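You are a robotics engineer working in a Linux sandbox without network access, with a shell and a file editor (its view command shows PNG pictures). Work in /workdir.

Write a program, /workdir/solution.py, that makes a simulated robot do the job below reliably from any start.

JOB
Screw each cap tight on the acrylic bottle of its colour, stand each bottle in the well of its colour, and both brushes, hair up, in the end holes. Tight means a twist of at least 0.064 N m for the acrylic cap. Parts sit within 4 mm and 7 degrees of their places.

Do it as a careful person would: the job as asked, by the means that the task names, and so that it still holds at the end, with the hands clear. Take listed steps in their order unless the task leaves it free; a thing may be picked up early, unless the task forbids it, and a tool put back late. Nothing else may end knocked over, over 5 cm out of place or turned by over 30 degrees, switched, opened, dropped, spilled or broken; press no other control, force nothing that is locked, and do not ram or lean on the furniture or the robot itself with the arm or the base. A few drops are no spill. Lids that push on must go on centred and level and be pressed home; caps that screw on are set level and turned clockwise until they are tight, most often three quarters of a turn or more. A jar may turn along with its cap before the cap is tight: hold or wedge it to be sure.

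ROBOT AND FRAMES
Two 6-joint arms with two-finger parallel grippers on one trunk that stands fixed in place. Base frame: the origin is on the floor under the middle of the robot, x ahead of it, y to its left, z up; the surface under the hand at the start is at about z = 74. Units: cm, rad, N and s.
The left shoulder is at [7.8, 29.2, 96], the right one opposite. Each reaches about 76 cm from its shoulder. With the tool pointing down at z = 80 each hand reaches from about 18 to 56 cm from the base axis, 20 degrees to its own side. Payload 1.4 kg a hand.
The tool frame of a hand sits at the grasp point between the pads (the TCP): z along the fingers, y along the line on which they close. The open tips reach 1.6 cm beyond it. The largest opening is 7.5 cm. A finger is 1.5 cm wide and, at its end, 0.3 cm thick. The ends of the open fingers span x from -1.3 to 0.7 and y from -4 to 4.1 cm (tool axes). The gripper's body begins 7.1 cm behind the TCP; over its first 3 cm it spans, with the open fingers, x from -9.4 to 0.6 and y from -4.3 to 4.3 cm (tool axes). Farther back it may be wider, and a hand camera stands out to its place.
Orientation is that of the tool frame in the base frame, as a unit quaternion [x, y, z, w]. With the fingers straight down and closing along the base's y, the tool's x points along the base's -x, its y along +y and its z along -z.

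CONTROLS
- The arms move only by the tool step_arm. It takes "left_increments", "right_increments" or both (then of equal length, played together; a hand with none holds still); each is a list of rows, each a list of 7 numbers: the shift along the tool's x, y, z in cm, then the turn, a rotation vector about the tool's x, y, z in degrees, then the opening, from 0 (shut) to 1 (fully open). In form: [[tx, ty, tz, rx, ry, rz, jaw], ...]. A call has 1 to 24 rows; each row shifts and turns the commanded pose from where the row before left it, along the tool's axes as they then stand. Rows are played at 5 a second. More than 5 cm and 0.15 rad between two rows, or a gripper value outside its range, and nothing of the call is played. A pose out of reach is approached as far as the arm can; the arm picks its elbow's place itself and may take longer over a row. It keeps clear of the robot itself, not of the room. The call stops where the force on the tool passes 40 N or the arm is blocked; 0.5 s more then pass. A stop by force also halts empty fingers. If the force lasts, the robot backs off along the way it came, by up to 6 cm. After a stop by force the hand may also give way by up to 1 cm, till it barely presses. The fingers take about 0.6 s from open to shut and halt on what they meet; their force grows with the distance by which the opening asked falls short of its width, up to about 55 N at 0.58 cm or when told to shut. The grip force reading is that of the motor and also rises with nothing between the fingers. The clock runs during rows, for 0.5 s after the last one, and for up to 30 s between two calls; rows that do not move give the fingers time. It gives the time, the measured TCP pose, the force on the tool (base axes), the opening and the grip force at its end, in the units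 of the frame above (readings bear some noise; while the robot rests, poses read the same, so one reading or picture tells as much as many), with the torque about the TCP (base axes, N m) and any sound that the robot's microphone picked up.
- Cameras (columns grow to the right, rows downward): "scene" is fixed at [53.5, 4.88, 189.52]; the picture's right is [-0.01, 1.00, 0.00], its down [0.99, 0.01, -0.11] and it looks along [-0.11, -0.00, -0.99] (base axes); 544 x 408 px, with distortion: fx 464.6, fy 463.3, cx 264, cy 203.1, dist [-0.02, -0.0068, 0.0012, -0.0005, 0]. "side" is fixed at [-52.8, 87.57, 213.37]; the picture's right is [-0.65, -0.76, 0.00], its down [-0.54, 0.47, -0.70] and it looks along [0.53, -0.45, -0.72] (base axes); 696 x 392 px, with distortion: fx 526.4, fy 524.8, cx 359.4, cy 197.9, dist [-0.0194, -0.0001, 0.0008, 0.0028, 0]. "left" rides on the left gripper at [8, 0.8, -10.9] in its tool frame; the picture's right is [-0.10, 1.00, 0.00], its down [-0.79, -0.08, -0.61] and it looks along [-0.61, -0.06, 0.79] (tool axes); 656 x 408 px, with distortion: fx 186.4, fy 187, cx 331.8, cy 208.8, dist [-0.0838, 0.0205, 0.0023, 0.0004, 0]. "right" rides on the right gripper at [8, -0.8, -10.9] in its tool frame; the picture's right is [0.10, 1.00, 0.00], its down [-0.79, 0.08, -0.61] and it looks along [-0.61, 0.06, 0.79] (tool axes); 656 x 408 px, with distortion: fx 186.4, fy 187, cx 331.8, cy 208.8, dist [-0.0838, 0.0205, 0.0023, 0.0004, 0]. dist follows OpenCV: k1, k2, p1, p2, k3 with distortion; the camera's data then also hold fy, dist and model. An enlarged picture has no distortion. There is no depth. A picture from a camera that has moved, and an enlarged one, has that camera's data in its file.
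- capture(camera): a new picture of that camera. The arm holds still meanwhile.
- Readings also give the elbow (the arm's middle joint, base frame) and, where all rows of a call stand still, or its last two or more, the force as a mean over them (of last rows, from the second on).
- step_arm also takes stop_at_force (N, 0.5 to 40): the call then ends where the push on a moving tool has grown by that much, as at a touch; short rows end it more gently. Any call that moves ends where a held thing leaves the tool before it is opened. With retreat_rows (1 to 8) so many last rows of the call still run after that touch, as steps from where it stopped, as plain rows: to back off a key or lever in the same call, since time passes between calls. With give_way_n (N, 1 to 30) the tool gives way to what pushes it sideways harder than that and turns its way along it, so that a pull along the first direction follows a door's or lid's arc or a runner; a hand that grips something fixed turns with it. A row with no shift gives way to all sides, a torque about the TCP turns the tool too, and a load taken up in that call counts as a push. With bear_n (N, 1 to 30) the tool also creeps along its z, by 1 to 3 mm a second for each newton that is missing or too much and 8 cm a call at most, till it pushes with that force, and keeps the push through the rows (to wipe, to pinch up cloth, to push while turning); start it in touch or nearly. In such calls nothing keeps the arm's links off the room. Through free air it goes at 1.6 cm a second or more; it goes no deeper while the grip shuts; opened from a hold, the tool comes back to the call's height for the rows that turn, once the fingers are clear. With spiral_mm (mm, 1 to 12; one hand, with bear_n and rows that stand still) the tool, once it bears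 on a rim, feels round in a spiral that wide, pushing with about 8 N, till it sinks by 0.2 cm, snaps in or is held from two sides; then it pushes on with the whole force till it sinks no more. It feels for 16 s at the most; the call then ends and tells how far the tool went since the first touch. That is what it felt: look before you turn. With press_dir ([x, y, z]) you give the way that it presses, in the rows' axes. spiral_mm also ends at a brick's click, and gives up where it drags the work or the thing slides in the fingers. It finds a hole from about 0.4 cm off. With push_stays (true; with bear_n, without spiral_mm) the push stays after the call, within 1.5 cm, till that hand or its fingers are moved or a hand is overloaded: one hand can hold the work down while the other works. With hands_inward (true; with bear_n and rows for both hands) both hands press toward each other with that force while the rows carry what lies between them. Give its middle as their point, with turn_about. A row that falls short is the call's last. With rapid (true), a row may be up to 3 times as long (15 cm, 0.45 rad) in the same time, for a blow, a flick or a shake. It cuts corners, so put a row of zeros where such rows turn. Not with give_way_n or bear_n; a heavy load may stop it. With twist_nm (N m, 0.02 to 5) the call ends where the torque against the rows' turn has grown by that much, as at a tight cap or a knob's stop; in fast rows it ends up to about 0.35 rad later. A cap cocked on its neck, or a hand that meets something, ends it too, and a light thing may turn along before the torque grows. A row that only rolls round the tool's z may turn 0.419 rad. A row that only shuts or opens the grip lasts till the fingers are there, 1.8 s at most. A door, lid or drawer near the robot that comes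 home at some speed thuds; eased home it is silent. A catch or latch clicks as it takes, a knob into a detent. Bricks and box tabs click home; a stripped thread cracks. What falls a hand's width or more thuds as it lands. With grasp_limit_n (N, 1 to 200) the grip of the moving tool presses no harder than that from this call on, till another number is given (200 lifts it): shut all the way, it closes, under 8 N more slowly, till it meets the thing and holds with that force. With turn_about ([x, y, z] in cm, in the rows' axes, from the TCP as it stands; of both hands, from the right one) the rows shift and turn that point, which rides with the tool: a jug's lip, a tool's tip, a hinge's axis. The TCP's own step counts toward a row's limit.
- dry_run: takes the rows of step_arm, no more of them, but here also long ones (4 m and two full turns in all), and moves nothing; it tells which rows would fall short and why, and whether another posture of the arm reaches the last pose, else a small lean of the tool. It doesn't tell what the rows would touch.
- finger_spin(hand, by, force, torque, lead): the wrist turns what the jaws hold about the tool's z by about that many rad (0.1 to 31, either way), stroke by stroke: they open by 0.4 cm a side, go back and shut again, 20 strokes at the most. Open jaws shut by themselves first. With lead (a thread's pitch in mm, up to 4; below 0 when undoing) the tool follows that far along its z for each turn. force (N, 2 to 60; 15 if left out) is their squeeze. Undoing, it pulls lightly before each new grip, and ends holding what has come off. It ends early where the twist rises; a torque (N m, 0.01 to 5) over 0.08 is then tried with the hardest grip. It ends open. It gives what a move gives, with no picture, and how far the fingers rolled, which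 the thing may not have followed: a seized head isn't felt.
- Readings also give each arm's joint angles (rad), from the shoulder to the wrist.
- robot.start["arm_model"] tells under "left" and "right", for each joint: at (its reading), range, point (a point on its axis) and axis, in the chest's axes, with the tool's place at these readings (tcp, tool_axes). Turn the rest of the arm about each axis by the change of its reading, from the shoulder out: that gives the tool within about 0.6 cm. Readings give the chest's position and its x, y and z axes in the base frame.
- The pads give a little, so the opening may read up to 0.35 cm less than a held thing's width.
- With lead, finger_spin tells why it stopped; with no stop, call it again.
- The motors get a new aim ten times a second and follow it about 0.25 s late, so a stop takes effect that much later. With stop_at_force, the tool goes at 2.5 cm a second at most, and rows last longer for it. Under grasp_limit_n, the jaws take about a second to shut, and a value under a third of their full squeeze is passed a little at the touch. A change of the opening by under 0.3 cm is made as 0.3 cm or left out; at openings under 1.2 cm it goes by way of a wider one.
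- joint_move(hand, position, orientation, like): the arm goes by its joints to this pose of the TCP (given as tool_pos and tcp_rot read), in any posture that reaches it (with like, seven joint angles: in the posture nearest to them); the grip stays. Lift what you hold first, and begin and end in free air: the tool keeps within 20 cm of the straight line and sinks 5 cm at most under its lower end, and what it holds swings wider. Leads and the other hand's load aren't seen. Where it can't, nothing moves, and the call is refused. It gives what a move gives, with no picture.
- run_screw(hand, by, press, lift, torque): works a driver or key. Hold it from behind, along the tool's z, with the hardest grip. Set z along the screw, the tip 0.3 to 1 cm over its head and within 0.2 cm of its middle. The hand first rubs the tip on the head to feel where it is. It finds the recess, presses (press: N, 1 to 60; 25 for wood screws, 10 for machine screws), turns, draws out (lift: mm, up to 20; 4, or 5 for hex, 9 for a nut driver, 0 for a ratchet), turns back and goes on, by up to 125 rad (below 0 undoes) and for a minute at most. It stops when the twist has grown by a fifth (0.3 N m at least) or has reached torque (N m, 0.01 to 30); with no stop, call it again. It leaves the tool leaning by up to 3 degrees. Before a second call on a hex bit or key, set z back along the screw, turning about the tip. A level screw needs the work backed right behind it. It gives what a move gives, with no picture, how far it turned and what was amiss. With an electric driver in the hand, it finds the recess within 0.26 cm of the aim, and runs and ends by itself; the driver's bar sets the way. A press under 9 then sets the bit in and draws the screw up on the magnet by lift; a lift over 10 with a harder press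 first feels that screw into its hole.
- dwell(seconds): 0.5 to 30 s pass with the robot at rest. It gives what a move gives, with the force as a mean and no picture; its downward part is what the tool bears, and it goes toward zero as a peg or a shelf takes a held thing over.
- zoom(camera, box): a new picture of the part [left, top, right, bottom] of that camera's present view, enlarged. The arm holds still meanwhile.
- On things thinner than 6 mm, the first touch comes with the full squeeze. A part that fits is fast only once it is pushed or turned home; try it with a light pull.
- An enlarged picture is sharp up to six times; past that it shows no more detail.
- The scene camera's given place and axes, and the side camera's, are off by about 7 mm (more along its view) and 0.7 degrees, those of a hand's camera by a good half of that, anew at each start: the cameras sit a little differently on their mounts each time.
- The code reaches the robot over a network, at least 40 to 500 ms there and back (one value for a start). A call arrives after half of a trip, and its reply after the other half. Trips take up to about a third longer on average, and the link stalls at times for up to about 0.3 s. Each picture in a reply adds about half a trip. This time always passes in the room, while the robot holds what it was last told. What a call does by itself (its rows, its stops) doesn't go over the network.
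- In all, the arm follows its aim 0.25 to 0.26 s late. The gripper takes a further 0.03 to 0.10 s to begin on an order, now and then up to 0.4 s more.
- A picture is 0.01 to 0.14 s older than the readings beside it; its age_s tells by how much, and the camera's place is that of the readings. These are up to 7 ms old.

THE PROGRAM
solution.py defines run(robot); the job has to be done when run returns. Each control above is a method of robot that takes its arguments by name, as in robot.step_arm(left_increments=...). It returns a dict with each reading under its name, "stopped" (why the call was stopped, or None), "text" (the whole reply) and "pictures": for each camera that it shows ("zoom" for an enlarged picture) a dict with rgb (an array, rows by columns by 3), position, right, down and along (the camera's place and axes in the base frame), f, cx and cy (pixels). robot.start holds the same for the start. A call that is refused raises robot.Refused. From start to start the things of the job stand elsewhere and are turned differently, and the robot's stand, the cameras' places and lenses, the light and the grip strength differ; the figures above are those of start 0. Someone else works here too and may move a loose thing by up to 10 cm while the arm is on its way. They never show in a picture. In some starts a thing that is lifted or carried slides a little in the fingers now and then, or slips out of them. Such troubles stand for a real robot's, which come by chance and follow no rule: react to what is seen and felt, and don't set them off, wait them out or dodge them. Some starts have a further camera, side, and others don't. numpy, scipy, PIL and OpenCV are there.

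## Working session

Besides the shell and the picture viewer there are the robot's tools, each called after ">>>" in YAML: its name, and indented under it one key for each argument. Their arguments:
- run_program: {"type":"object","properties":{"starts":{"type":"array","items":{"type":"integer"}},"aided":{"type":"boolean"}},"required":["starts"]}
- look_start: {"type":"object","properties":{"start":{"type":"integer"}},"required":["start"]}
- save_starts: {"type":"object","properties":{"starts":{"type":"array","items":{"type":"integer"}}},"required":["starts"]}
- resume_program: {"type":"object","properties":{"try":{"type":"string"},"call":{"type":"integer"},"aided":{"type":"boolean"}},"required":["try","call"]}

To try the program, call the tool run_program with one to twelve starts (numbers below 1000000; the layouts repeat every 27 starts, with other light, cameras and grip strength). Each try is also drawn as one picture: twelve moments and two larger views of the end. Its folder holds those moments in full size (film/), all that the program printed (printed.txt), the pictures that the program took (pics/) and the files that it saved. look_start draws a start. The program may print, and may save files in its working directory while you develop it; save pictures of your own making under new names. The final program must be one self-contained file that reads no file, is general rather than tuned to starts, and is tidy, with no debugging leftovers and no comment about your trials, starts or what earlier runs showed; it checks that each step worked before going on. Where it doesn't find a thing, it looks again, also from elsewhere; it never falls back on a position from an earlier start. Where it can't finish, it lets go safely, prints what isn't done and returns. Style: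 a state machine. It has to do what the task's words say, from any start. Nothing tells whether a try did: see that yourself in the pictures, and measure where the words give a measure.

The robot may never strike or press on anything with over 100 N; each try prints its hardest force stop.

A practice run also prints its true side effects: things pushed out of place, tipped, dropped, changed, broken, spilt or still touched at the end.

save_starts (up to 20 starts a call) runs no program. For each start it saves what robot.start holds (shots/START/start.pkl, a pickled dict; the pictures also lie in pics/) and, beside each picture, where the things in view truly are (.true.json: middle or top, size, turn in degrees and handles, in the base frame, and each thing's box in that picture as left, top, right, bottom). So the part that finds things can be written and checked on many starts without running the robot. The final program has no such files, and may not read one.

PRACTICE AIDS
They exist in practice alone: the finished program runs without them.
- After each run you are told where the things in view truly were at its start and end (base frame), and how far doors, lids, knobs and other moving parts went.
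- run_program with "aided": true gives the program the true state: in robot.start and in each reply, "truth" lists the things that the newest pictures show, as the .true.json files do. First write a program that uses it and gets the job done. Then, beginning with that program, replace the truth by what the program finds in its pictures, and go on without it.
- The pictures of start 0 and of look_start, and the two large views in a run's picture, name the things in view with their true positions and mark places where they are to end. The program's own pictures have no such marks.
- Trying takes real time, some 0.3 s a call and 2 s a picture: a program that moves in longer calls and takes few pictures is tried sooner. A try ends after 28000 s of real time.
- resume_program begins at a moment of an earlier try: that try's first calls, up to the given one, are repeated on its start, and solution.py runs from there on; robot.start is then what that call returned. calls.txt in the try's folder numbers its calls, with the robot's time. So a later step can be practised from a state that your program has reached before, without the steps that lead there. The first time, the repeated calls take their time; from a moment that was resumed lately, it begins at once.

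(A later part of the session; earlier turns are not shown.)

```bash
cd /workdir && cat parts/30_stand* parts/70_planning*
```

```text
# ------------------------------------------------------------------- stand

# The stand's own frame: x across it and away from the colour marks, y along it, z up from its foot.
STAND_HALF = np.array([3.2, 16.8])
DECK_HEIGHT, POST_HEIGHT, POST_INSIDE = 3.2, 6.6, 13.8
WELL_RADIUS, HOLE_RADIUS, ROW_X, HOLE_Y = 1.8, 0.54, 0.4, 15.3
WELL_FLOOR, HOLE_FLOOR = 0.6, 0.6
WELL_YS = 5.4 * np.arange(-2, 3)
MARK_XS, MARK_ZS, MARK_HALF = (-2.86, -1.78), (1.32, 2.72), 1.495


def stand_edges():
    """Points on the stand's edges, with their tangents and the normals of their faces."""
    edges = []

    def frame(corners, counts, normal):
        for i in range(4):
            edges.append(straight_edge(corners[i], corners[(i + 1) % 4], counts[i % 2]) + (normal,))

    side, end = STAND_HALF
    for y in WELL_YS:
        low, high = y - MARK_HALF, y + MARK_HALF
        edges.append(level_circle([ROW_X, y, DECK_HEIGHT], WELL_RADIUS, 24) + (UP,))
        frame([[x, b, DECK_HEIGHT] for x, b in zip(np.repeat(MARK_XS, 2), (low, high, high, low))], (4, 3), UP)
        frame([[-side, b, z] for z, b in zip(np.repeat(MARK_ZS, 2), (low, high, high, low))], (4, 3), [-1, 0, 0])
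    for s in (-1, 1):
        edges.append(level_circle([ROW_X, s * HOLE_Y, POST_HEIGHT], HOLE_RADIUS, 16) + (UP,))
        frame([[x, s * y, POST_HEIGHT] for x, y in ((-side, POST_INSIDE), (side, POST_INSIDE), (side, end),
                                                    (-side, end))], (10, 6), UP)
        edges.append(straight_edge([s * side, -13, DECK_HEIGHT], [s * side, 13, DECK_HEIGHT], 24) + (UP,))
    return (np.vstack([e[0] for e in edges]), np.vstack([e[1] for e in edges]),
            np.vstack([np.tile(e[2], (len(e[0]), 1)) for e in edges]))


class Stand:
    POINTS, TANGENTS, NORMALS = stand_edges()

    def __init__(self, x, y, yaw, z=BOARD_Z):
        self.origin, self.yaw, self.axes = np.array([x, y, z]), yaw, about(2, yaw)

    def at(self, local):
        return self.origin + np.asarray(local, float) @ self.axes.T

    def local(self, points):
        return (points - self.origin) @ self.axes

    def corners(self, margin):
        x, y = STAND_HALF + margin
        return self.at(np.stack(grid([-x, x], [-y, y], [0, POST_HEIGHT]), 1))

    def solids(self):
        side, end = STAND_HALF
        posts = [([0, way * (POST_INSIDE + end) / 2, POST_HEIGHT / 2], [side, (end - POST_INSIDE) / 2, POST_HEIGHT / 2])
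                 for way in (-1, 1)]
        return [Solid(self.at(centre), self.axes, np.array(half))
                for centre, half in posts + [([0, 0, DECK_HEIGHT / 2], [side, end, DECK_HEIGHT / 2])]]

    def edges(self, eye):
        """Points on the edges that face an eye, and their tangents."""
        facing = dot(unit(self.local(eye) - self.POINTS), self.NORMALS) > 0.2
        return self.at(self.POINTS[facing]), self.TANGENTS[facing] @ self.axes.T

    def wells(self):
        return self.at(np.stack(grid(ROW_X, WELL_YS, WELL_FLOOR), 1))

    def holes(self):
        return self.at(np.stack(grid(ROW_X, [-HOLE_Y, HOLE_Y], HOLE_FLOOR), 1))

    def hues(self, views):
        """The colours of the marks at the wells, as directions of tint."""
        marks = self.at(np.stack(grid(np.mean(MARK_XS), WELL_YS, DECK_HEIGHT), 1))
        tints = [np.where(view.shows(view.project(marks))[:, None], sample(view.tint, view.project(marks)), np.nan)
                 for view in views]
        return unit(np.nanmedian(tints, axis=0))

    def slips(self):
        """Shifts by one well, which leave the stand looking much the same."""
        return WELL_YS[1:4, None] * self.axes[:, 1]


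def stand_candidates(view):
    """Likely poses of the stand, from a map of the view at the height of its deck."""
    cell = 0.4
    xs, ys = np.arange(0, 100, cell), np.arange(-75, 75, cell)
    ground = np.stack(np.meshgrid(xs, ys, [BOARD_Z + DECK_HEIGHT], indexing="ij"), -1)[:, :, 0]
    chart = sample(view.smooth(max(0.3, 0.35 * cell * view.scale_at(ground[125, 187]))), view.project(ground))
    chart = np.log(chart[..., 0])
    span = np.arange(-50, 51) * cell
    u, v = np.meshgrid(span, span, indexing="ij")
    found = []
    for yaw in degrees(-88, 90, 2):
        x, y = u * np.cos(yaw) + v * np.sin(yaw), v * np.cos(yaw) - u * np.sin(yaw)
        wood = (np.abs(x) < STAND_HALF[0]) & (np.abs(y) < STAND_HALF[1])
        wells = np.hypot(x[..., None], y[..., None] - WELL_YS).min(-1) < WELL_RADIUS
        around = (np.abs(x) < STAND_HALF[0] + 2) & (np.abs(y) < STAND_HALF[1] + 2) & ~wood
        web = wood & ~wells & (np.abs(x) < 1.5)
        responses = [cv2.filter2D(chart, -1, (bright / bright.sum() - dark / dark.sum()).astype(np.float32))
                     for bright, dark in ((wood & ~wells, around & (x > 0)), (wood & ~wells, around & (x < 0)),
                                          (2 * web, wells))]
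        merit = np.minimum(np.minimum(*responses[:2]), 2 * responses[2]) + responses[2]
        i, j = np.unravel_index(merit.argmax(), merit.shape)
        found.append((merit[i, j], xs[i], ys[j], yaw))
    chosen = []
    for _, x, y, yaw in sorted(found, reverse=True):
        if all(np.hypot(x - a, y - b) > 2.5 or abs(yaw - c) > 0.15 for a, b, c in chosen):
            chosen.append((x, y, yaw))
    return [Stand(*pose) for pose in chosen[:4]]

# ---------------------------------------------------------------- planning

BACK_OFF = 3.2                          # cm before a grasp
JAW_ROOM, RELEASE_ROOM = 1.6, 0.9       # cm by which the jaws are wider than a thing, before and after holding it
LEAST_ROOM, LEAST_CLEARANCE = 0.06, 0.15
TOWARD_CAMERA = unit([8, 0, -10.9])     # from the TCP, in tool axes
AZIMUTHS = degrees(0, 345, 15)
TURNING_STEP = np.radians(10)
TUCKED = backward(1, arm_root(1) + [25, 0, 4], TOOL_DOWN)[1:]
PARKED = np.array([-1.18, -0.08, 1.68, 1.32, 0.59, -1.82])      # out at the side, with the camera on the board


@dataclass
class Transfer:
    """One way to take a thing to a goal."""
    arm: Arm
    thing: Thing
    goal: Thing
    held: Thing                         # the thing in tool axes
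    width: float
    pick: np.ndarray                    # joint angles at the grasp
    cost: float
    onto: Thing = None                  # the bottle, if the goal is on its neck


def frame_of(axis):
    return np.stack([*across(axis), axis], -1)


def holds_of(thing):
    """Ways in which a thing can lie between the jaws: (the thing in tool axes, its width there, a cost)."""
    axes = about(1, degrees(-175, 180, 5)) @ -UP
    end_on = (np.abs(axes @ TOWARD_CAMERA) > 0.87) & (thing.shape is not CAP)       # and thus hard to measure
    return [(replace(thing, middle=depth * UP + (thing.shape.length / 2 - height) * axis, axis=axis), width, fee + more)
            for height, depth, width, fee in thing.shape.grips for axis, more in zip(axes, 1.5 * end_on)]


def pose_to_hold(thing, held, axes):
    """The tool pose nearest to the given axes at which what is held coincides with a thing."""
    axes = turn_onto(axes @ held.axis, thing.axis) @ axes
    return thing.middle - axes @ held.middle, axes


def lifted(arm, tcp, height):
    """A TCP higher up, and drawn out from under the edge of the robot's bar."""
    free = (BAR_MIDDLE + BAR_HALF + arm.usual_shift())[0] + 2.6
    return tcp + height * UP + np.clip(free - tcp[..., :1], 0, 0.8 * height) * [1, 0, 0]


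def best_poses(arm, thing, holds, spare, solids, strictness=1.0):
    """For each hold, the cost and the joint angles of the best way to have the hand on a thing."""
    helds, widths, fees = (np.array(part)[:, None] for part in zip(*holds))
    frames = frame_of(np.array([held.axis for held in helds[:, 0]]))
    axes = frame_of(thing.axis) @ about(2, AZIMUTHS) @ inverse(frames)[:, None]
    tcp = thing.middle - apply(axes, np.array([held.middle for held in helds[:, 0]])[:, None])
    q = arm.joints(np.stack([tcp, tcp - BACK_OFF * axes[..., 2], lifted(arm, tcp, 4.5), lifted(arm, tcp, 8)]), axes)
    if thing.shape is not BRUSH or thing.tilt() > 0.5:
        q[3] = np.where(joint_room(q[3])[..., None] > joint_room(q[2])[..., None].clip(0, 0.3), q[3], q[2])
    room, lean = joint_room(q).min(0), np.arccos(np.clip(-axes[..., 2, 2], -1, 1))
    clear = np.zeros(room.shape)
    for width in np.unique(widths):
        trial = (room > strictness * LEAST_ROOM) & (lean < 1.6) & (widths == width)
        clear[trial] = np.vstack([clearance(arm, q[:, trial], width + spare, solids),
                                  clearance(arm, q[:2, trial], width + spare, thing.solids())]).min(0)
    cost = (3 * np.maximum(0.3 - room, 0) + 0.7 * np.maximum(1.0 - clear, 0) + 0.25 * lean + 0.3 * lean ** 2
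            + 0.06 * np.abs(q[0, ..., 5]) + 0.1 * np.abs(q[0, ..., 4] - np.pi / 2) + fees)
    if thing.tilt() < 0.05 and thing.at(0)[2] > BOARD_Z + 0.4:      # necks and wells want a straight push
        cost += {CAP: 6, CAPPED: 2.5}.get(thing.shape, 0) * np.maximum(lean - 0.2, 0)
    cost = np.where(clear > strictness * LEAST_CLEARANCE, cost, np.inf)
    best = np.arange(len(holds)), cost.argmin(1)
    return cost[best], q[0][best]


def turning_arc(scene, arm, bottle, without):
    """Tool axes along a clockwise stroke round the cap of a bottle; None if there is little room for one."""
    outward = np.arctan2(*(bottle.middle - arm_root(arm.side))[1::-1])
    height, depth, width, _ = CAP_GRIP
    axes = tool_axes(outward - TURNING_STEP * np.arange(-12, 13), 0.0)
    q = arm.joints(bottle.at(CAP_TIGHT + height + depth + np.array([[0], [BACK_OFF]])), axes)
    free = joint_room(q).min(0) > 0.1
    free[free] = clearance(arm, q[0, free], width + JAW_ROOM, scene.obstacles(arm, without)) > 0.4
    runs = np.split(np.arange(len(free)), np.flatnonzero(np.diff(free)) + 1)
    longest = max(runs, key=lambda run: free[run].sum())
    return axes[longest[max(len(longest) // 2 - 8, 0):][:16]] if free[longest].sum() >= 13 else None


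def turners(scene, bottle, without):
    """The arms that can turn the cap of a bottle where it stands, each with its stroke, the best first."""
    if bottle.tilt() > 0.1 or scene.inside_board(bottle.middle) < 2.2:
        return []
    arcs = [(arm, turning_arc(scene, arm, bottle, without)) for arm in scene.arms]
    return sorted([(arm, arc) for arm, arc in arcs if arc is not None],
                  key=lambda option: 0.1 * abs(norm(bottle.middle - arm_root(option[0].side)) - 36) - len(option[1]))


def free_places(scene, thing, toward, count):
    """Free places on the board with their costs, the handiest for a thing on its way toward a point first."""
    feet = scene.on_board(np.arange(-13, 14, 2.0), np.arange(-36, 37, 2.0), BOARD_Z)
    solids = [solid for solid in scene.solids([thing]) if solid.half.max() < 30]
    room = np.min([solid.distance(feet + height * UP) for solid in solids for height in (0.5, 1.6)], axis=0)
    reach = [norm((feet - arm_root(side))[:, :2]) for side in (np.sign(thing.middle[1]), np.sign(toward[1]))]
    cost = (0.25 * np.maximum(7 - room, 0) + 0.15 * np.maximum(7 - scene.inside_board(feet), 0)
            + 0.1 * np.maximum(27 - feet[:, 0], 0) + 0.005 * (norm(feet - toward) + norm(feet - thing.middle)))
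    order = np.argsort(cost + sum(0.05 * np.maximum(np.abs(r - 35) - 8, 0) for r in reach))
    chosen = []
    for i in order[room[order] > 3.4]:
        if len(chosen) < count and all(norm(feet[i] - other) > 5 for other, _ in chosen):
            chosen.append((feet[i], cost[i]))
    return chosen


def stopovers(scene, thing, toward):
    """Poses in which a thing can be set down, with their costs: first none, then standing ones, then lying ones."""
    yield []
    if thing.shape is not BRUSH:
        yield [(thing.put(foot), cost) for foot, cost in free_places(scene, thing, toward, 22)]
    solids = [solid for solid in scene.solids([thing]) if solid.half.max() < 30]
    lying = [(replace(thing, middle=foot + thing.shape.radius * UP, axis=axis), cost + 1)
             for foot, cost in free_places(scene, thing, toward, 7) for axis in about(2, AZIMUTHS[::3]) @ [1.0, 0, 0]]
    yield [(pose, cost) for pose, cost in lying if min(s.distance(pose.balls()[0]).min() for s in solids) > 2.5]


def next_transfer(scene, thing, toward, goal=None, suits=None):
    """The first step of the cheapest way to take a thing to a goal, or else to any free place that suits."""
    holds = holds_of(thing)
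    obstacles = [scene.obstacles(arm, [thing]) for arm in scene.arms]

    def ways(pose, spare):
        options = [best_poses(arm, pose, holds, spare, solids) for arm, solids in zip(scene.arms, obstacles)]
        return [np.concatenate(part) for part in zip(*options)]

    first, picks = ways(thing.righted(), JAW_ROOM)
    first = first + np.random.default_rng(thing.failures).uniform(0, 0.4 * thing.failures, len(first))
    poses, costs, fees, ends, best = [], [], [], [], None
    if goal is not None:
        poses, costs, fees, ends = [goal], [1.3 * ways(goal, RELEASE_ROOM)[0]], [0.0], [0.0]
    for more in stopovers(scene, thing, toward) if np.isfinite(first).any() else []:
        for pose, fee in more:
            poses, costs, fees = poses + [pose], costs + [ways(pose, JAW_ROOM)[0]], fees + [fee]
            ends.append(0.0 if goal is None and pose.tilt() < 0.1 and suits(pose) else np.inf)
        if not poses:
            continue
        table, left = np.array(costs), np.array(ends)
        for _ in range(2):
            left = np.minimum(left, (1 + (table[:, None] + table).min(2) ** 2 + fees + left).min(1))
        total = 1 + (first + table) ** 2 + (fees + left)[:, None]
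        place, way = np.unravel_index(total.argmin(), total.shape)
        if np.isfinite(total[place, way]):
            arm, hold = divmod(way, len(holds))
            best = Transfer(scene.arms[arm], thing, poses[place], *holds[hold][:2], picks[way], total[place, way])
            if best.cost < (12 if more or thing.shape is BRUSH else 2.8):
                break
    return best


def toward_capping(scene, bottle, cap):
    """The next transfer on the way to having a cap on its bottle, at a place where it can be turned."""
    def turnable(pose):
        return bool(turners(scene, pose, [bottle, cap]))

    if not turnable(bottle):
        return next_transfer(scene, bottle, bottle.middle if cap.middle is None else cap.middle, suits=turnable)
    if cap.is_askew():
        return next_transfer(scene, cap, bottle.middle, suits=lambda pose: True)
    goal = cap.put(bottle.at(CAP_SET))
    transfer = next_transfer(scene, cap, bottle.middle, goal)
    return transfer and replace(transfer, onto=bottle if transfer.goal is goal else None)


def toward_home(scene, thing):
    """The next transfer on the way to a bottle's well, or to the handier of the free holes."""
    free = [foot for foot in scene.homes(thing)
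            if all(solid.distance(foot + 7.5 * UP) > 0 for solid in scene.clutter([thing]))]
    transfers = [next_transfer(scene, thing, foot, thing.put(foot)) for foot in free]
    return min(filter(None, transfers), key=lambda transfer: transfer.cost, default=None)


def handiest(scene, arm, goals):
    """Of some goals with their costs, the best for what a hand holds, and the joint angles there."""
    solids, hold = scene.obstacles(arm), [(arm.load, arm.gap, 0.0)]
    goals = goals + [(replace(goal, middle=goal.middle + 0.3 * UP, axis=unit(UP + 0.45 * way)), fee + 0.9)
                     for goal, fee in goals if goal.shape is CAP and goal.tilt() < 0.01 and goal.at(0)[2] < BOARD_Z + 1
                     for way in about(2, AZIMUTHS[::3])[..., 0]]          # a cap set down askew drops onto its rim
    options = [(*best_poses(arm, goal, hold, RELEASE_ROOM, solids, 0.3), goal, fee) for goal, fee in goals]
    cost, q, goal, _ = min(options, key=lambda option: option[0][0] + option[3])
    if np.isinf(cost[0]):
        raise Trouble(f"the {arm.name} hand can't set down the {goal.shape.name} as it holds it")
    return goal, q[0]


def make_room(scene, plan, things):
    """A transfer that takes away a neighbour which keeps a plan for some things from working."""
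    def distance(other):
        return min(norm(other.middle - thing.middle) for thing in things if thing.middle is not None)

    def works_without(others):
        with scene.hiding(others):
            return plan(scene, *things) is not None

    near = sorted([other for other in scene.usable() if other not in things and not scene.is_home(other)
                   and distance(other) < 22], key=distance)
    if not near or not works_without(near):
        return None
    near = [other for other in near if works_without([other])] or near
    transfers = (next_transfer(scene, other, other.middle, suits=lambda pose: distance(pose) > 22) for other in near)
    return next(filter(None, transfers), None)


def rise(arm, q, height):
    """Joint angles up from q until hand and load are above a height, giving way where the reach ends."""
    tcp, axes = arm.pose(q)
    centres, radii = arm.balls(q, arm.opening, arm.load)
    lift = max(height - (centres[:, 2] - radii).min(), 0)
    shifts = np.array(sorted(np.arange(-10, 16, 0.5), key=abs))[:, None] * unit((arm_root(arm.side) - tcp) * [1, 1, 0])
    options = arm.joints(lifted(arm, tcp, np.linspace(0, lift, int(lift) + 2)[:, None, None]) + shifts, axes)
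    room = np.minimum(joint_room(options), min(LEAST_ROOM, joint_room(q) - 0.005))
    way = options[np.arange(len(options)), room.argmax(1)]
    if room.max(1).min() < -0.3:
        return None
    return np.clip(way, np.minimum(JOINT_LOW + 0.01, q), np.maximum(JOINT_HIGH - 0.01, q))


def route(scene, arm, goal):
    """A path of joint angles to a goal: up, over everything, and down; None if there is none."""
    solids = scene.obstacles(arm) + scene.other_arms(arm)
    here, there = clearance(arm, np.array([arm.q, goal]), arm.opening, solids, arm.load)
    allowed = min(here - 0.1, there - 0.1, 0.2)
    for extra in (0, 2, 5, 9, 13) if there > -0.15 else ():
        up, down = rise(arm, arm.q, CEILING + extra), rise(arm, goal, CEILING + extra)
        if up is None or down is None or \
                clearance(arm, np.vstack([up, down]), arm.opening, solids, arm.load).min() < allowed:
            continue
        tucked = [np.append(q[0], TUCKED + [-0.02 * extra, 0, 0, 0, 0]) for q in (up[-1], down[-1])]
        for stations in ([up[-1], down[-1]], [up[-1], (tucked[0] + tucked[1]) / 2, down[-1]],
                         [up[-1], *tucked, down[-1]]):
            over = np.vstack([np.linspace(a, b, 30) for a, b in zip(stations, stations[1:])])
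            clear = clearance(arm, over, arm.opening, solids + [ceiling(CEILING - 1.5)], arm.load)
            if clear.min() > min(1.0, clear[0] - 0.05, clear[-1] - 0.05):
                return np.vstack([up, over, down[::-1]])
    return None


def viewpoints(scene, arm, target, distances, steepness, rng):
    """Joint angles, and the camera's places, at which a hand camera has a target in the clear part of its view."""
    count = 4000
    axes = tool_axes(rng.uniform(-2.2, 2.2, count), rng.uniform(-0.35, 1.2, count))
    axes = axes @ about(0, rng.uniform(-0.45, 0.45, count))
    eyes = target - axes @ unit([-0.2, 0, 1]) * rng.uniform(*distances, (count, 1))
    q = arm.joints(eyes - axes @ arm.camera.mount_place, axes)
    usable = np.flatnonzero((joint_room(q) > 0.15) & (unit(eyes - target)[:, 2] > steepness))[:500]
    usable = usable[clearance(arm, q[usable], FULL_GAP, scene.obstacles(arm) + [ceiling(CEILING + 1)]) > 1.9]
    return q[usable], eyes[usable]
```

```bash
cd /workdir && cat parts/80_finding* parts/85_eyes*
```

```text
# ----------------------------------------------------------------- finding


def locate_camera(scene, view, spread, rng):
    """Correct a view's camera pose by the stand and the board; gives the number of edge points that agree."""
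    points, tangents = scene.landmarks(view.place)
    near = ((points - view.place) @ view.axes[:, 2] > 3) & np.all(np.abs(view.project(points) / view.size - 0.5) < 0.7, 1)
    points, tangents, spread = points[near], tangents[near], np.repeat(spread, 3)

    def outline(correction, view):
        turn = from_vector(correction[..., :3])
        return (points - view.place - correction[..., None, 3:]) @ turn + view.place, tangents @ turn, near[near]

    if len(points) < 20:
        return 0
    guess = search_outline([view], outline, np.zeros(6), spread, rng, 1500)
    fit = max((fit_outline([view], outline, guess + np.append(np.zeros(3), slip), 1.5 * spread, prior=np.zeros(6))
               for slip in (scene.stand.slips() if spread[3] > 0.6 else np.zeros((1, 3)))), key=Fit.share)
    if fit.share() < 0.78 or fit.count() < 20:
        return 0
    view.axes, view.place = from_vector(fit.values[:3]) @ view.axes, view.place + fit.values[3:]
    view.covariance = fit.covariance
    return fit.count()


def fit_stand(stand, view, solids, spread, rng):
    """The stand where a view with a known camera shows it, or None."""
    points, tangents = stand.edges(view.place)
    clear = in_sight(points, view.place, solids + stand.solids())

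    def outline(pose, _):
        turn = inverse(about(2, pose[..., 3]))
        return (points - stand.origin) @ turn + stand.origin + pose[..., None, :3], tangents @ turn, clear

    spread = np.array([spread, spread, 0.1 if spread < 0.6 else 0.001, 0.05 * spread])
    guess = search_outline([view], outline, np.zeros(4), spread, rng, 1000)
    fit = max((fit_outline([view], outline, guess + np.append(slip, 0), spread)
               for slip in (stand.slips() if spread[0] > 0.6 else np.zeros((1, 3)))), key=Fit.share)
    x, y, z = stand.origin + fit.values[:3]
    return Stand(x, y, stand.yaw + fit.values[3], z) if fit.share() > 0.55 and fit.count() > 24 else None


@dataclass
class Sighting:
    """A thing fitted to pictures."""
    thing: Thing
    fit: Fit
    tint: np.ndarray                    # of its coloured parts
    painted: float                      # the share of these parts that has this tint
    strain: float                       # how far it is from where it was expected, in squared spreads

    def fits(self):
        return self.fit.share() > 0.66 and self.fit.count() > 20

    def is_sure(self):
        """A cap that doesn't show its coloured top has to fit all the better."""
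        return self.fits() and (self.fit.share() > 0.8 if self.thing.is_overturned() else self.painted > 0.7)

    def is_proof(self):
        """Whether it is enough to place a thing that was missing."""
        return self.is_sure() and self.fit.share() > 0.7 and self.fit.count() > 60

    def is_screened(self):
        """Whether too little of it is in sight to tell anything."""
        return self.fit.shown.sum() < 28

    def is_absent(self):
        return not self.is_screened() and self.fit.share() < 0.5 and self.painted < 0.45

    def merit(self):
        return self.fit.share() + 0.4 * self.painted + 0.03 * np.log(self.fit.count() + 1) - 0.008 * min(self.strain, 20)


def likeness(tints, tint=None):
    """From 0 to 1, how plainly tints show a colour, or the colour of a given tint."""
    return np.clip((norm(tints) - 0.2) / 0.2, 0, 1) * (tint is None or unit(tints) @ unit(tint) > 0.9)


def label_shifts(thing, view):
    """For a bottle's outline, shifts from its foot to the plainer edge of the label, where that is white."""
    points = thing.shape.outline(thing.middle, thing.axis, view.place)[0]
    height = (points - thing.at(0)) @ thing.axis
    out, (low, high) = unit(points - thing.at(height)), LABEL_HEIGHTS
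    pixels = view.project(thing.at([[high - 0.4], [high + 0.4]]) + thing.shape.radius * out)
    (label, shoulder), (bright, dark) = sample(view.tint, pixels), sample(view.softened, pixels)
    white = (norm(label - WHITE) < 0.22) & (norm(label - shoulder) > 0.15) & ((bright - dark).max(1) > 1.0)
    chosen = white & view.shows(pixels[0]) & (height < 0.35) & (dot(out, unit(view.place - points)) > 0.15)
    return (thing.at(low) + thing.shape.radius * out - points) * chosen[:, None] * (thing.shape.name == "bottle")


def fit_thing(thing, views, solids, spread, rng=None, side=None, slack=0.001):
    """Fit a thing to views. The spread is that of its shift to one side, to the other and along it, and of its tilts."""
    side = across(thing.axis)[0] if side is None else side
    frame, spread = np.array([side, np.cross(thing.axis, side), thing.axis]), np.array(spread)

    def pose(values):
        return thing.middle + values[..., :3] @ frame, unit(thing.axis + values[..., 3:] @ frame[:2])

    def outline(values, view):
        points, tangents, usable = thing.shape.outline(*pose(values), view.place)
        return points + shifts[view], tangents, usable & clear[view]

    shifts = {view: label_shifts(thing, view) for view in views}
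    clear = {view: in_sight(thing.shape.outline(thing.middle, thing.axis, view.place)[0], view.place, solids + [thing])
             for view in views}
    guess = np.zeros(5) if rng is None else search_outline(views, outline, np.zeros(5), spread, rng, 750)
    fit = fit_outline(views, outline, guess, spread, (6, 4, 3, 2.5), np.zeros(5),
                      np.multiply(slack, [view.scale_at(thing.middle) for view in views]))
    middle, axis = pose(fit.values)
    tints = [np.zeros((1, 2))]
    for view in views:
        points, facing = thing.shape.paint_points(middle, axis, view.place)
        pixels = view.project(points)
        tints.append(sample(view.tint, pixels)[facing & view.shows(pixels) & in_sight(points, view.place, solids)])
    tints = np.vstack(tints)
    tint = np.median(tints, axis=0)
    return Sighting(replace(thing, middle=middle, axis=axis), fit, tint, likeness(tints, tint).mean(),
                    np.sum((fit.values / spread) ** 2))


def resting_spread(thing, shift):
    """The spread for fitting a thing that rests on something and may be off by about a shift."""
    may_lean = thing.shape is CAP and shift > 0.5
    if abs(thing.axis[2]) > 0.995 and not may_lean:
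        return shift, shift, 0.08, 0.008, 0.008
    if abs(thing.axis[2]) < 0.1:
        return shift, 0.15, shift, 0.03 + 1.5 * shift / thing.shape.length, 0.03
    return shift, shift, 0.25, 0.15, 0.15


def showing(views, point, most=7):
    """The views that show a point largest."""
    views = [view for view in views if view.shows(view.project(point), 6) and (point - view.place) @ view.axes[:, 2] > 3]
    views = sorted(views, key=lambda view: -view.scale_at(point))[:most]
    return [view for view in views if view.scale_at(point) > 0.45 * views[0].scale_at(point)]


def fit_resting(thing, views, solids, shift, rng):
    """Fit a thing that rests on something, leaving out the worst views where several others agree."""
    first = fit_thing(thing, views, solids, resting_spread(thing, shift), rng, slack=0.15)
    good = [view for view, shown, matched in zip(views, first.fit.shown, first.fit.matched) if matched > 0.6 * shown + 4]
    if max(2, 0.4 * len(views)) <= len(good) < len(views):
        return fit_thing(first.thing, good, solids, resting_spread(thing, 0.2), slack=0.15)
    return first


def resting_poses(scene, shape, point, overturned):
    """Middles and axes of the ways in which a thing of that shape may rest with a part of it near a point."""
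    def raised(spots, height):
        return spots * [1, 1, 0] + np.outer(scene.support(spots) + height, UP)

    around = np.arange(-3, 4) * (0.4 if shape is CAP else 0.25)
    upright = raised(point + np.stack(grid(around, around, 0), 1), shape.length / 2)
    poses = [(middle, UP) for middle in upright] if shape is CAP or point[2] > BOARD_Z + 4 else []
    if point[2] < BOARD_Z + 4 and (overturned or shape is not CAP):
        azimuths = about(2, degrees(0, 358, 2 if shape is BRUSH else 10))[..., 0]
        for height in {CAP: [0.5, 1.6], BRUSH: [1, 3, 5, 7, 9, 11, 13, 18.6]}.get(shape, [0.4, 1.0, 6.5, 7.2, 8.0]):
            for rest in (0, REST_HEIGHT) if shape is BRUSH else (0,):
                poses += zip(raised(point + (shape.length / 2 - height) * azimuths, shape.radius + rest), azimuths)
    if shape is CAP:
        outward = unit([-scene.inside_board(point + step) for step in np.eye(3)] + scene.inside_board(point))
        poses += [(middle, -UP) for middle in upright if overturned]
        poses += [(middle * [1, 1, 0] + (BOARD_Z + 0.95) * UP, unit(UP + slope * outward))
                  for middle in upright[np.abs(scene.inside_board(upright)) < 1.6] for slope in (0.25, 0.45)]
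    return np.array(poses)


def likeliest(shape, poses, views, tint):
    """The one of some poses that suits the edges and a tint in the views best: its merit, and the thing."""
    merits = outline_merit(views, lambda trials, view: shape.outline(trials[:, 0], trials[:, 1], view.place), poses)
    for view in views:
        points, facing = shape.paint_points(poses[:, 0], poses[:, 1], view.place)
        pixels = view.project(points)
        painted = np.where(facing & view.shows(pixels), likeness(sample(view.tint, pixels), tint), 0.4)
        merits += 0.4 / len(views) * painted.mean(1)
    return merits.max(), Thing(shape, None, *poses[merits.argmax()])


def best_sighting(scene, shapes, point, views, rng, overturned):
    """The thing that explains best what the views show at a point, or None."""
    views = showing(views, point)
    guesses = [likeliest(shape, poses, views, None) for shape in shapes if views
               for poses in np.array_split(resting_poses(scene, shape, point, overturned), 3)]
    guesses.sort(key=lambda guess: -guess[0])
    sightings = [fit_resting(thing, views, scene.solids(), 0.35, rng)
                 for merit, thing in guesses[:4] if merit > max(0.28, guesses[0][0] - 0.12)]
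    best = max(sightings, key=Sighting.merit, default=None)
    if best and best.thing.shape is not CAP and best.thing.tilt() > 1:
        line, reach = best.thing, best.thing.shape.length
        for way in (1, -1):
            poses = np.array([(middle, way * line.axis) for middle in line.at(np.arange(0, reach, 0.2))])
            slid = likeliest(line.shape, poses, views, best.tint)[1]
            sightings.append(fit_resting(slid, showing(views, slid.middle) or views, scene.solids(), 0.15, None))
    return max(filter(Sighting.is_proof, sightings), key=Sighting.merit, default=None)


def vivid_spots(scene, views, height):
    """Points at a height above the board where the views agree on a colour that nothing known explains."""
    xs, ys = np.arange(-22, 27.1, 0.3), np.arange(-58, 58.1, 0.3)
    points = scene.on_board(xs, ys, BOARD_Z + height)
    votes, count = np.zeros(len(points)), 0.6
    known = [solid.centre + cube(0, 1) * (solid.half + 0.2) @ solid.axes.T
             for solid in scene.solids() if solid.half.max() < 30 and solid not in scene.rests]
    for view in views:
        mask = np.zeros(view.rgb.shape[:2], np.float32)
        for corners in known:
            if ((corners - view.place) @ view.axes[:, 2]).min() > 1:
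                cv2.fillConvexPoly(mask, cv2.convexHull(view.project(corners).astype(np.int32)), 1)
        pixels = view.project(points)
        shown = view.shows(pixels) & (sample(mask, pixels) < 0.5)
        votes, count = votes + shown * likeness(sample(view.tint, pixels)), count + shown
    chart = cv2.GaussianBlur((votes / count).reshape(len(xs), len(ys)), (0, 0), 1.5 if height < 4 else 3.0)
    peaks = np.flatnonzero((chart == cv2.dilate(chart, np.ones((11, 11)))) & (chart > 0.36))
    spots, merits = points[peaks], chart.ravel()[peaks]
    return spots[np.argsort(-merits - (scene.inside_board(spots) > -2))][:40]


def paint_of(scene, tint):
    """The well whose mark has a tint, or None."""
    cosines = scene.hues @ unit(tint)
    return int(cosines.argmax()) if cosines.max() > 0.85 and norm(tint) > 0.25 else None


def identify(scene, sighting):
    """The missing thing that a sighting shows, or None."""
    seen, paint = sighting.thing, paint_of(scene, sighting.tint)
    kind = {BRUSH: scene.brushes, CAP: scene.caps}.get(seen.shape, scene.bottles)
    missing = [thing for thing in scene.missing() if thing in kind]
    if seen.shape is BRUSH:
        return missing[0] if missing and norm(sighting.tint) > 0.3 else None
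    if seen.is_overturned() and len(missing) == 1:
        return missing[0]
    return next((thing for thing in missing if thing.paint == paint), None)


def refit(scene, thing, views, rng=None, screens=()):
    """The best sighting of a known thing at its place, in any shape that it may have; None if no view shows it."""
    views = showing(views, thing.middle)
    return max((fit_resting(scene.settled(thing).shaped(shape), views, scene.solids([thing]) + list(screens), 0.25, rng)
                for shape in thing.looks() if views), key=Sighting.merit, default=None)


def review(scene, views, rng):
    """Check the known things against the views; those that are gone become missing."""
    for thing in scene.things():
        sighting = thing.middle is not None and refit(scene, thing, views, rng)
        if sighting and sighting.is_sure():
            thing.update(sighting.thing)
        elif sighting and sighting.is_absent():
            thing.middle = None


def search(scene, views, rng, overturned):
    """Look for the missing things in the views; gives the vivid spots that stay unexplained."""
    for thing in scene.missing():
        for foot in scene.homes(thing):
            if scene.room_at(foot + 7.5 * UP) > 0:
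                sighting = refit(scene, thing.put(foot), views, rng)
                if thing.middle is None and sighting and sighting.is_proof() and identify(scene, sighting) is thing:
                    thing.update(sighting.thing)
    spots = []
    for height in (7.2, 1.8):
        for point in vivid_spots(scene, views, height):
            shapes = [shape for shape in [BOTTLE] + SCREWING + ([CAP, BRUSH] if height < 4 else [])
                      if any(shape in thing.looks() for thing in scene.missing())]
            if scene.room_at(point) > 0.5:
                sighting = best_sighting(scene, shapes, point, views, rng, overturned)
                thing = sighting and scene.room_at(sighting.thing.middle) > 0.3 and identify(scene, sighting)
                if thing:
                    thing.update(sighting.thing)
                spots.append(point)
    return [point for point in spots if scene.room_at(point) > 1.5]
# ----------------------------------------------------------------- looking

STAND_COUNT = 130                       # edge points that make a view of the whole stand trustworthy


class Surveyor:
    """Moves the hands through free air, and uses the cameras to keep the scene up to date."""

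    def __init__(self, robot):
        self.arms = [Arm(robot, name) for name in ("left", "right")]
        self.scene, self.overhead = Scene(self.arms), Camera(robot, "scene")
        self.rng = np.random.default_rng(0)

    def other(self, arm):
        return self.arms[arm is self.arms[0]]

    def travel(self, arm, goals, stride=3.0):
        """Go to the first of some sets of joint angles to which there is a way."""
        for goal in np.atleast_2d(goals)[:8]:
            path = route(self.scene, arm, goal)
            if path is not None:
                return arm.follow(path, stride)
        raise Trouble(f"no free way for the {arm.name} arm")

    def park(self, arm):
        if not arm.parked:
            self.travel(arm, PARKED)
            arm.parked = True

    def park_both(self):
        for arm in sorted(self.arms, key=lambda arm: -arm.side * arm.pose()[0][1]):
            self.park(arm)

    def move(self, arm, goals, stride=3.0):
        """Travel with the other hand out of the way."""
        self.park(self.other(arm))
        if arm.parked:
            arm.anchor()                # a stop of the other arm resets this one's commanded pose, too
        self.travel(arm, goals, stride)

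    def look_at(self, points, distances, earlier):
        """A picture of the points by the nearer hand, from another side than earlier ones; None if out of reach."""
        target = points.mean(0)
        arm = min(self.arms, key=lambda arm: norm(target - arm_root(arm.side)))
        q, eyes = viewpoints(self.scene, arm, target, distances, 0.55, self.rng)
        if not len(q):
            return None
        rays = unit(eyes - target)
        others = [unit(view.place - target) for view in earlier if view.shows(view.project(target))]
        novelty = np.min([np.full(len(q), 0.7)] + [angle_between(rays, other) for other in others], axis=0)
        self.move(arm, q[np.argsort(0.12 * norm(q - arm.q) - 0.6 * rays[:, 2] - novelty)])
        return self.look_from(arm, points)

    def look_from(self, arm, points):
        """A picture by a hand's camera, whose pose is corrected by the landmarks in it."""
        view = arm.camera.look(points)
        if locate_camera(self.scene, view, (0.012, 0.35), self.rng):
            arm.note(view)
        return view

    def look_down(self, points):
        """A picture by the overhead camera, with the arms masked."""
        view = self.overhead.look(points)
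        for arm in self.arms:
            joints = np.vstack([*forward(arm.side, arm.q)[2], arm.camera.pose_at(arm.q)[0]])
            view.hide(np.vstack([np.linspace(a, b, 9) for a, b in zip(joints, joints[1:])]), 6.5)
        return view

    def watch(self, arm, points):
        """A picture of the points by the other, parked hand, with the working arm masked."""
        view = self.other(arm).camera.look(points)
        centres, radii = arm.balls(arm.q, arm.gap)
        view.hide(centres, radii + 0.2)
        return view

    def stands_in_view(self, look):
        """Poses at which pictures show the stand, each with its picture."""
        for candidate in stand_candidates(look(np.stack(grid([20, 70], [-45, 45], BOARD_Z), 1))):
            view = look(candidate.corners(3))
            stand = fit_stand(candidate, view, [], 0.8, self.rng)
            if stand:
                yield stand, view

    def find_stand(self):
        """Look for the stand on its board from above and, failing that, with each hand."""
        scene = self.scene
        for arm in [None] + self.arms:
            if arm:
                self.move(arm, backward(arm.side, np.array([30, 12 * arm.side, 112]), tool_axes(-0.3 * arm.side, 0.8)))
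            for scene.stand, view in self.stands_in_view(arm.camera.look if arm else self.look_down):
                scene.lay_board()
                if locate_camera(scene, view, (0.012, 0.7), self.rng) > STAND_COUNT:
                    if not arm:
                        self.overhead.adopt(view)
                    return
            scene.stand = scene.board = None
        raise Trouble("the stand is not to be found")

    def follow_stand(self):
        """Find the stand anew if it has been moved on its board."""
        view = self.look_down(self.scene.stand.corners(3))
        if not fit_stand(self.scene.stand, view, self.scene.clutter(), 0.3, self.rng):
            self.scene.stand = next(self.stands_in_view(self.look_down), [self.scene.stand])[0]

    def calibrate(self, arm):
        """Learn an arm's errors from pictures of the stand in many postures; gives the pictures."""
        stand, postures, views = self.scene.stand, [], []
        arm.errors, arm.stations = arm.USUAL_ERRORS, []
        for _ in range(16):
            target = stand.at([0, self.rng.uniform(-4, 4), DECK_HEIGHT])
            q, eyes = viewpoints(self.scene, arm, target, (21, 30), 0.6, self.rng)
            q = q[stand.local(eyes)[:, 0] < 4]
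            if not len(q):
                continue
            apart = norm((q[:, None] - postures) * [2, 1, 1, 1, 1.5, 0.7]).min(1) if postures else -norm(q - q.mean(0))
            self.move(arm, q[np.argsort(-apart)])
            postures.append(arm.q)
            view = arm.camera.look(stand.corners(4 if len(views) < 2 else 2))
            if locate_camera(self.scene, view, (0.015, 0.4) if views else (0.05, 1.5), self.rng) > STAND_COUNT:
                views.append(view)
                arm.note(view)
                if arm.calibrate() < 2.5 and len(views) >= 8:
                    return views
        raise Trouble(f"the {arm.name} hand's camera doesn't make out the stand")

    def sweep(self):
        """Pictures of the board and the table round it, from above and by both hands."""
        scene, views = self.scene, []
        self.park_both()
        self.follow_stand()
        for arm in self.arms:
            self.look_from(arm, scene.stand.corners(2))
        tiles = [self.look_down(scene.on_board([x - 14, x + 14], [y - 16, y + 16], BOARD_Z))
                 for x, y in zip(*grid([-10, 10], [-42, -14, 14, 42]))]
        for view in tiles:
            locate_camera(scene, view, (0.002, 0.15), self.rng)
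        for y, x in zip(*grid([-42, -21, 0, 21, 42], [-9, 9])):
            view = self.look_at(scene.on_board([x - 13, x + 13], [y - 13, y + 13], BOARD_Z + 2), (26, 33), views)
            views += [view] if view else []
        return tiles + views

    def survey(self, views=()):
        """Check all known things and look for the others; where a spot stays unclear, from nearer by."""
        scene, views = self.scene, list(views) + self.sweep()
        for arm in self.arms:
            arm.calibrate()
        review(scene, views, self.rng)
        for spot in search(scene, views, self.rng, False)[:6]:
            if scene.missing() and scene.room_at(spot) > 1.5:
                near = []
                for _ in range(3):
                    near += filter(None, [self.look_at(cube(spot, 7), (20, 26), near)])
                search(scene, near, self.rng, True)
        if scene.missing():
            search(scene, views, self.rng, True)
```

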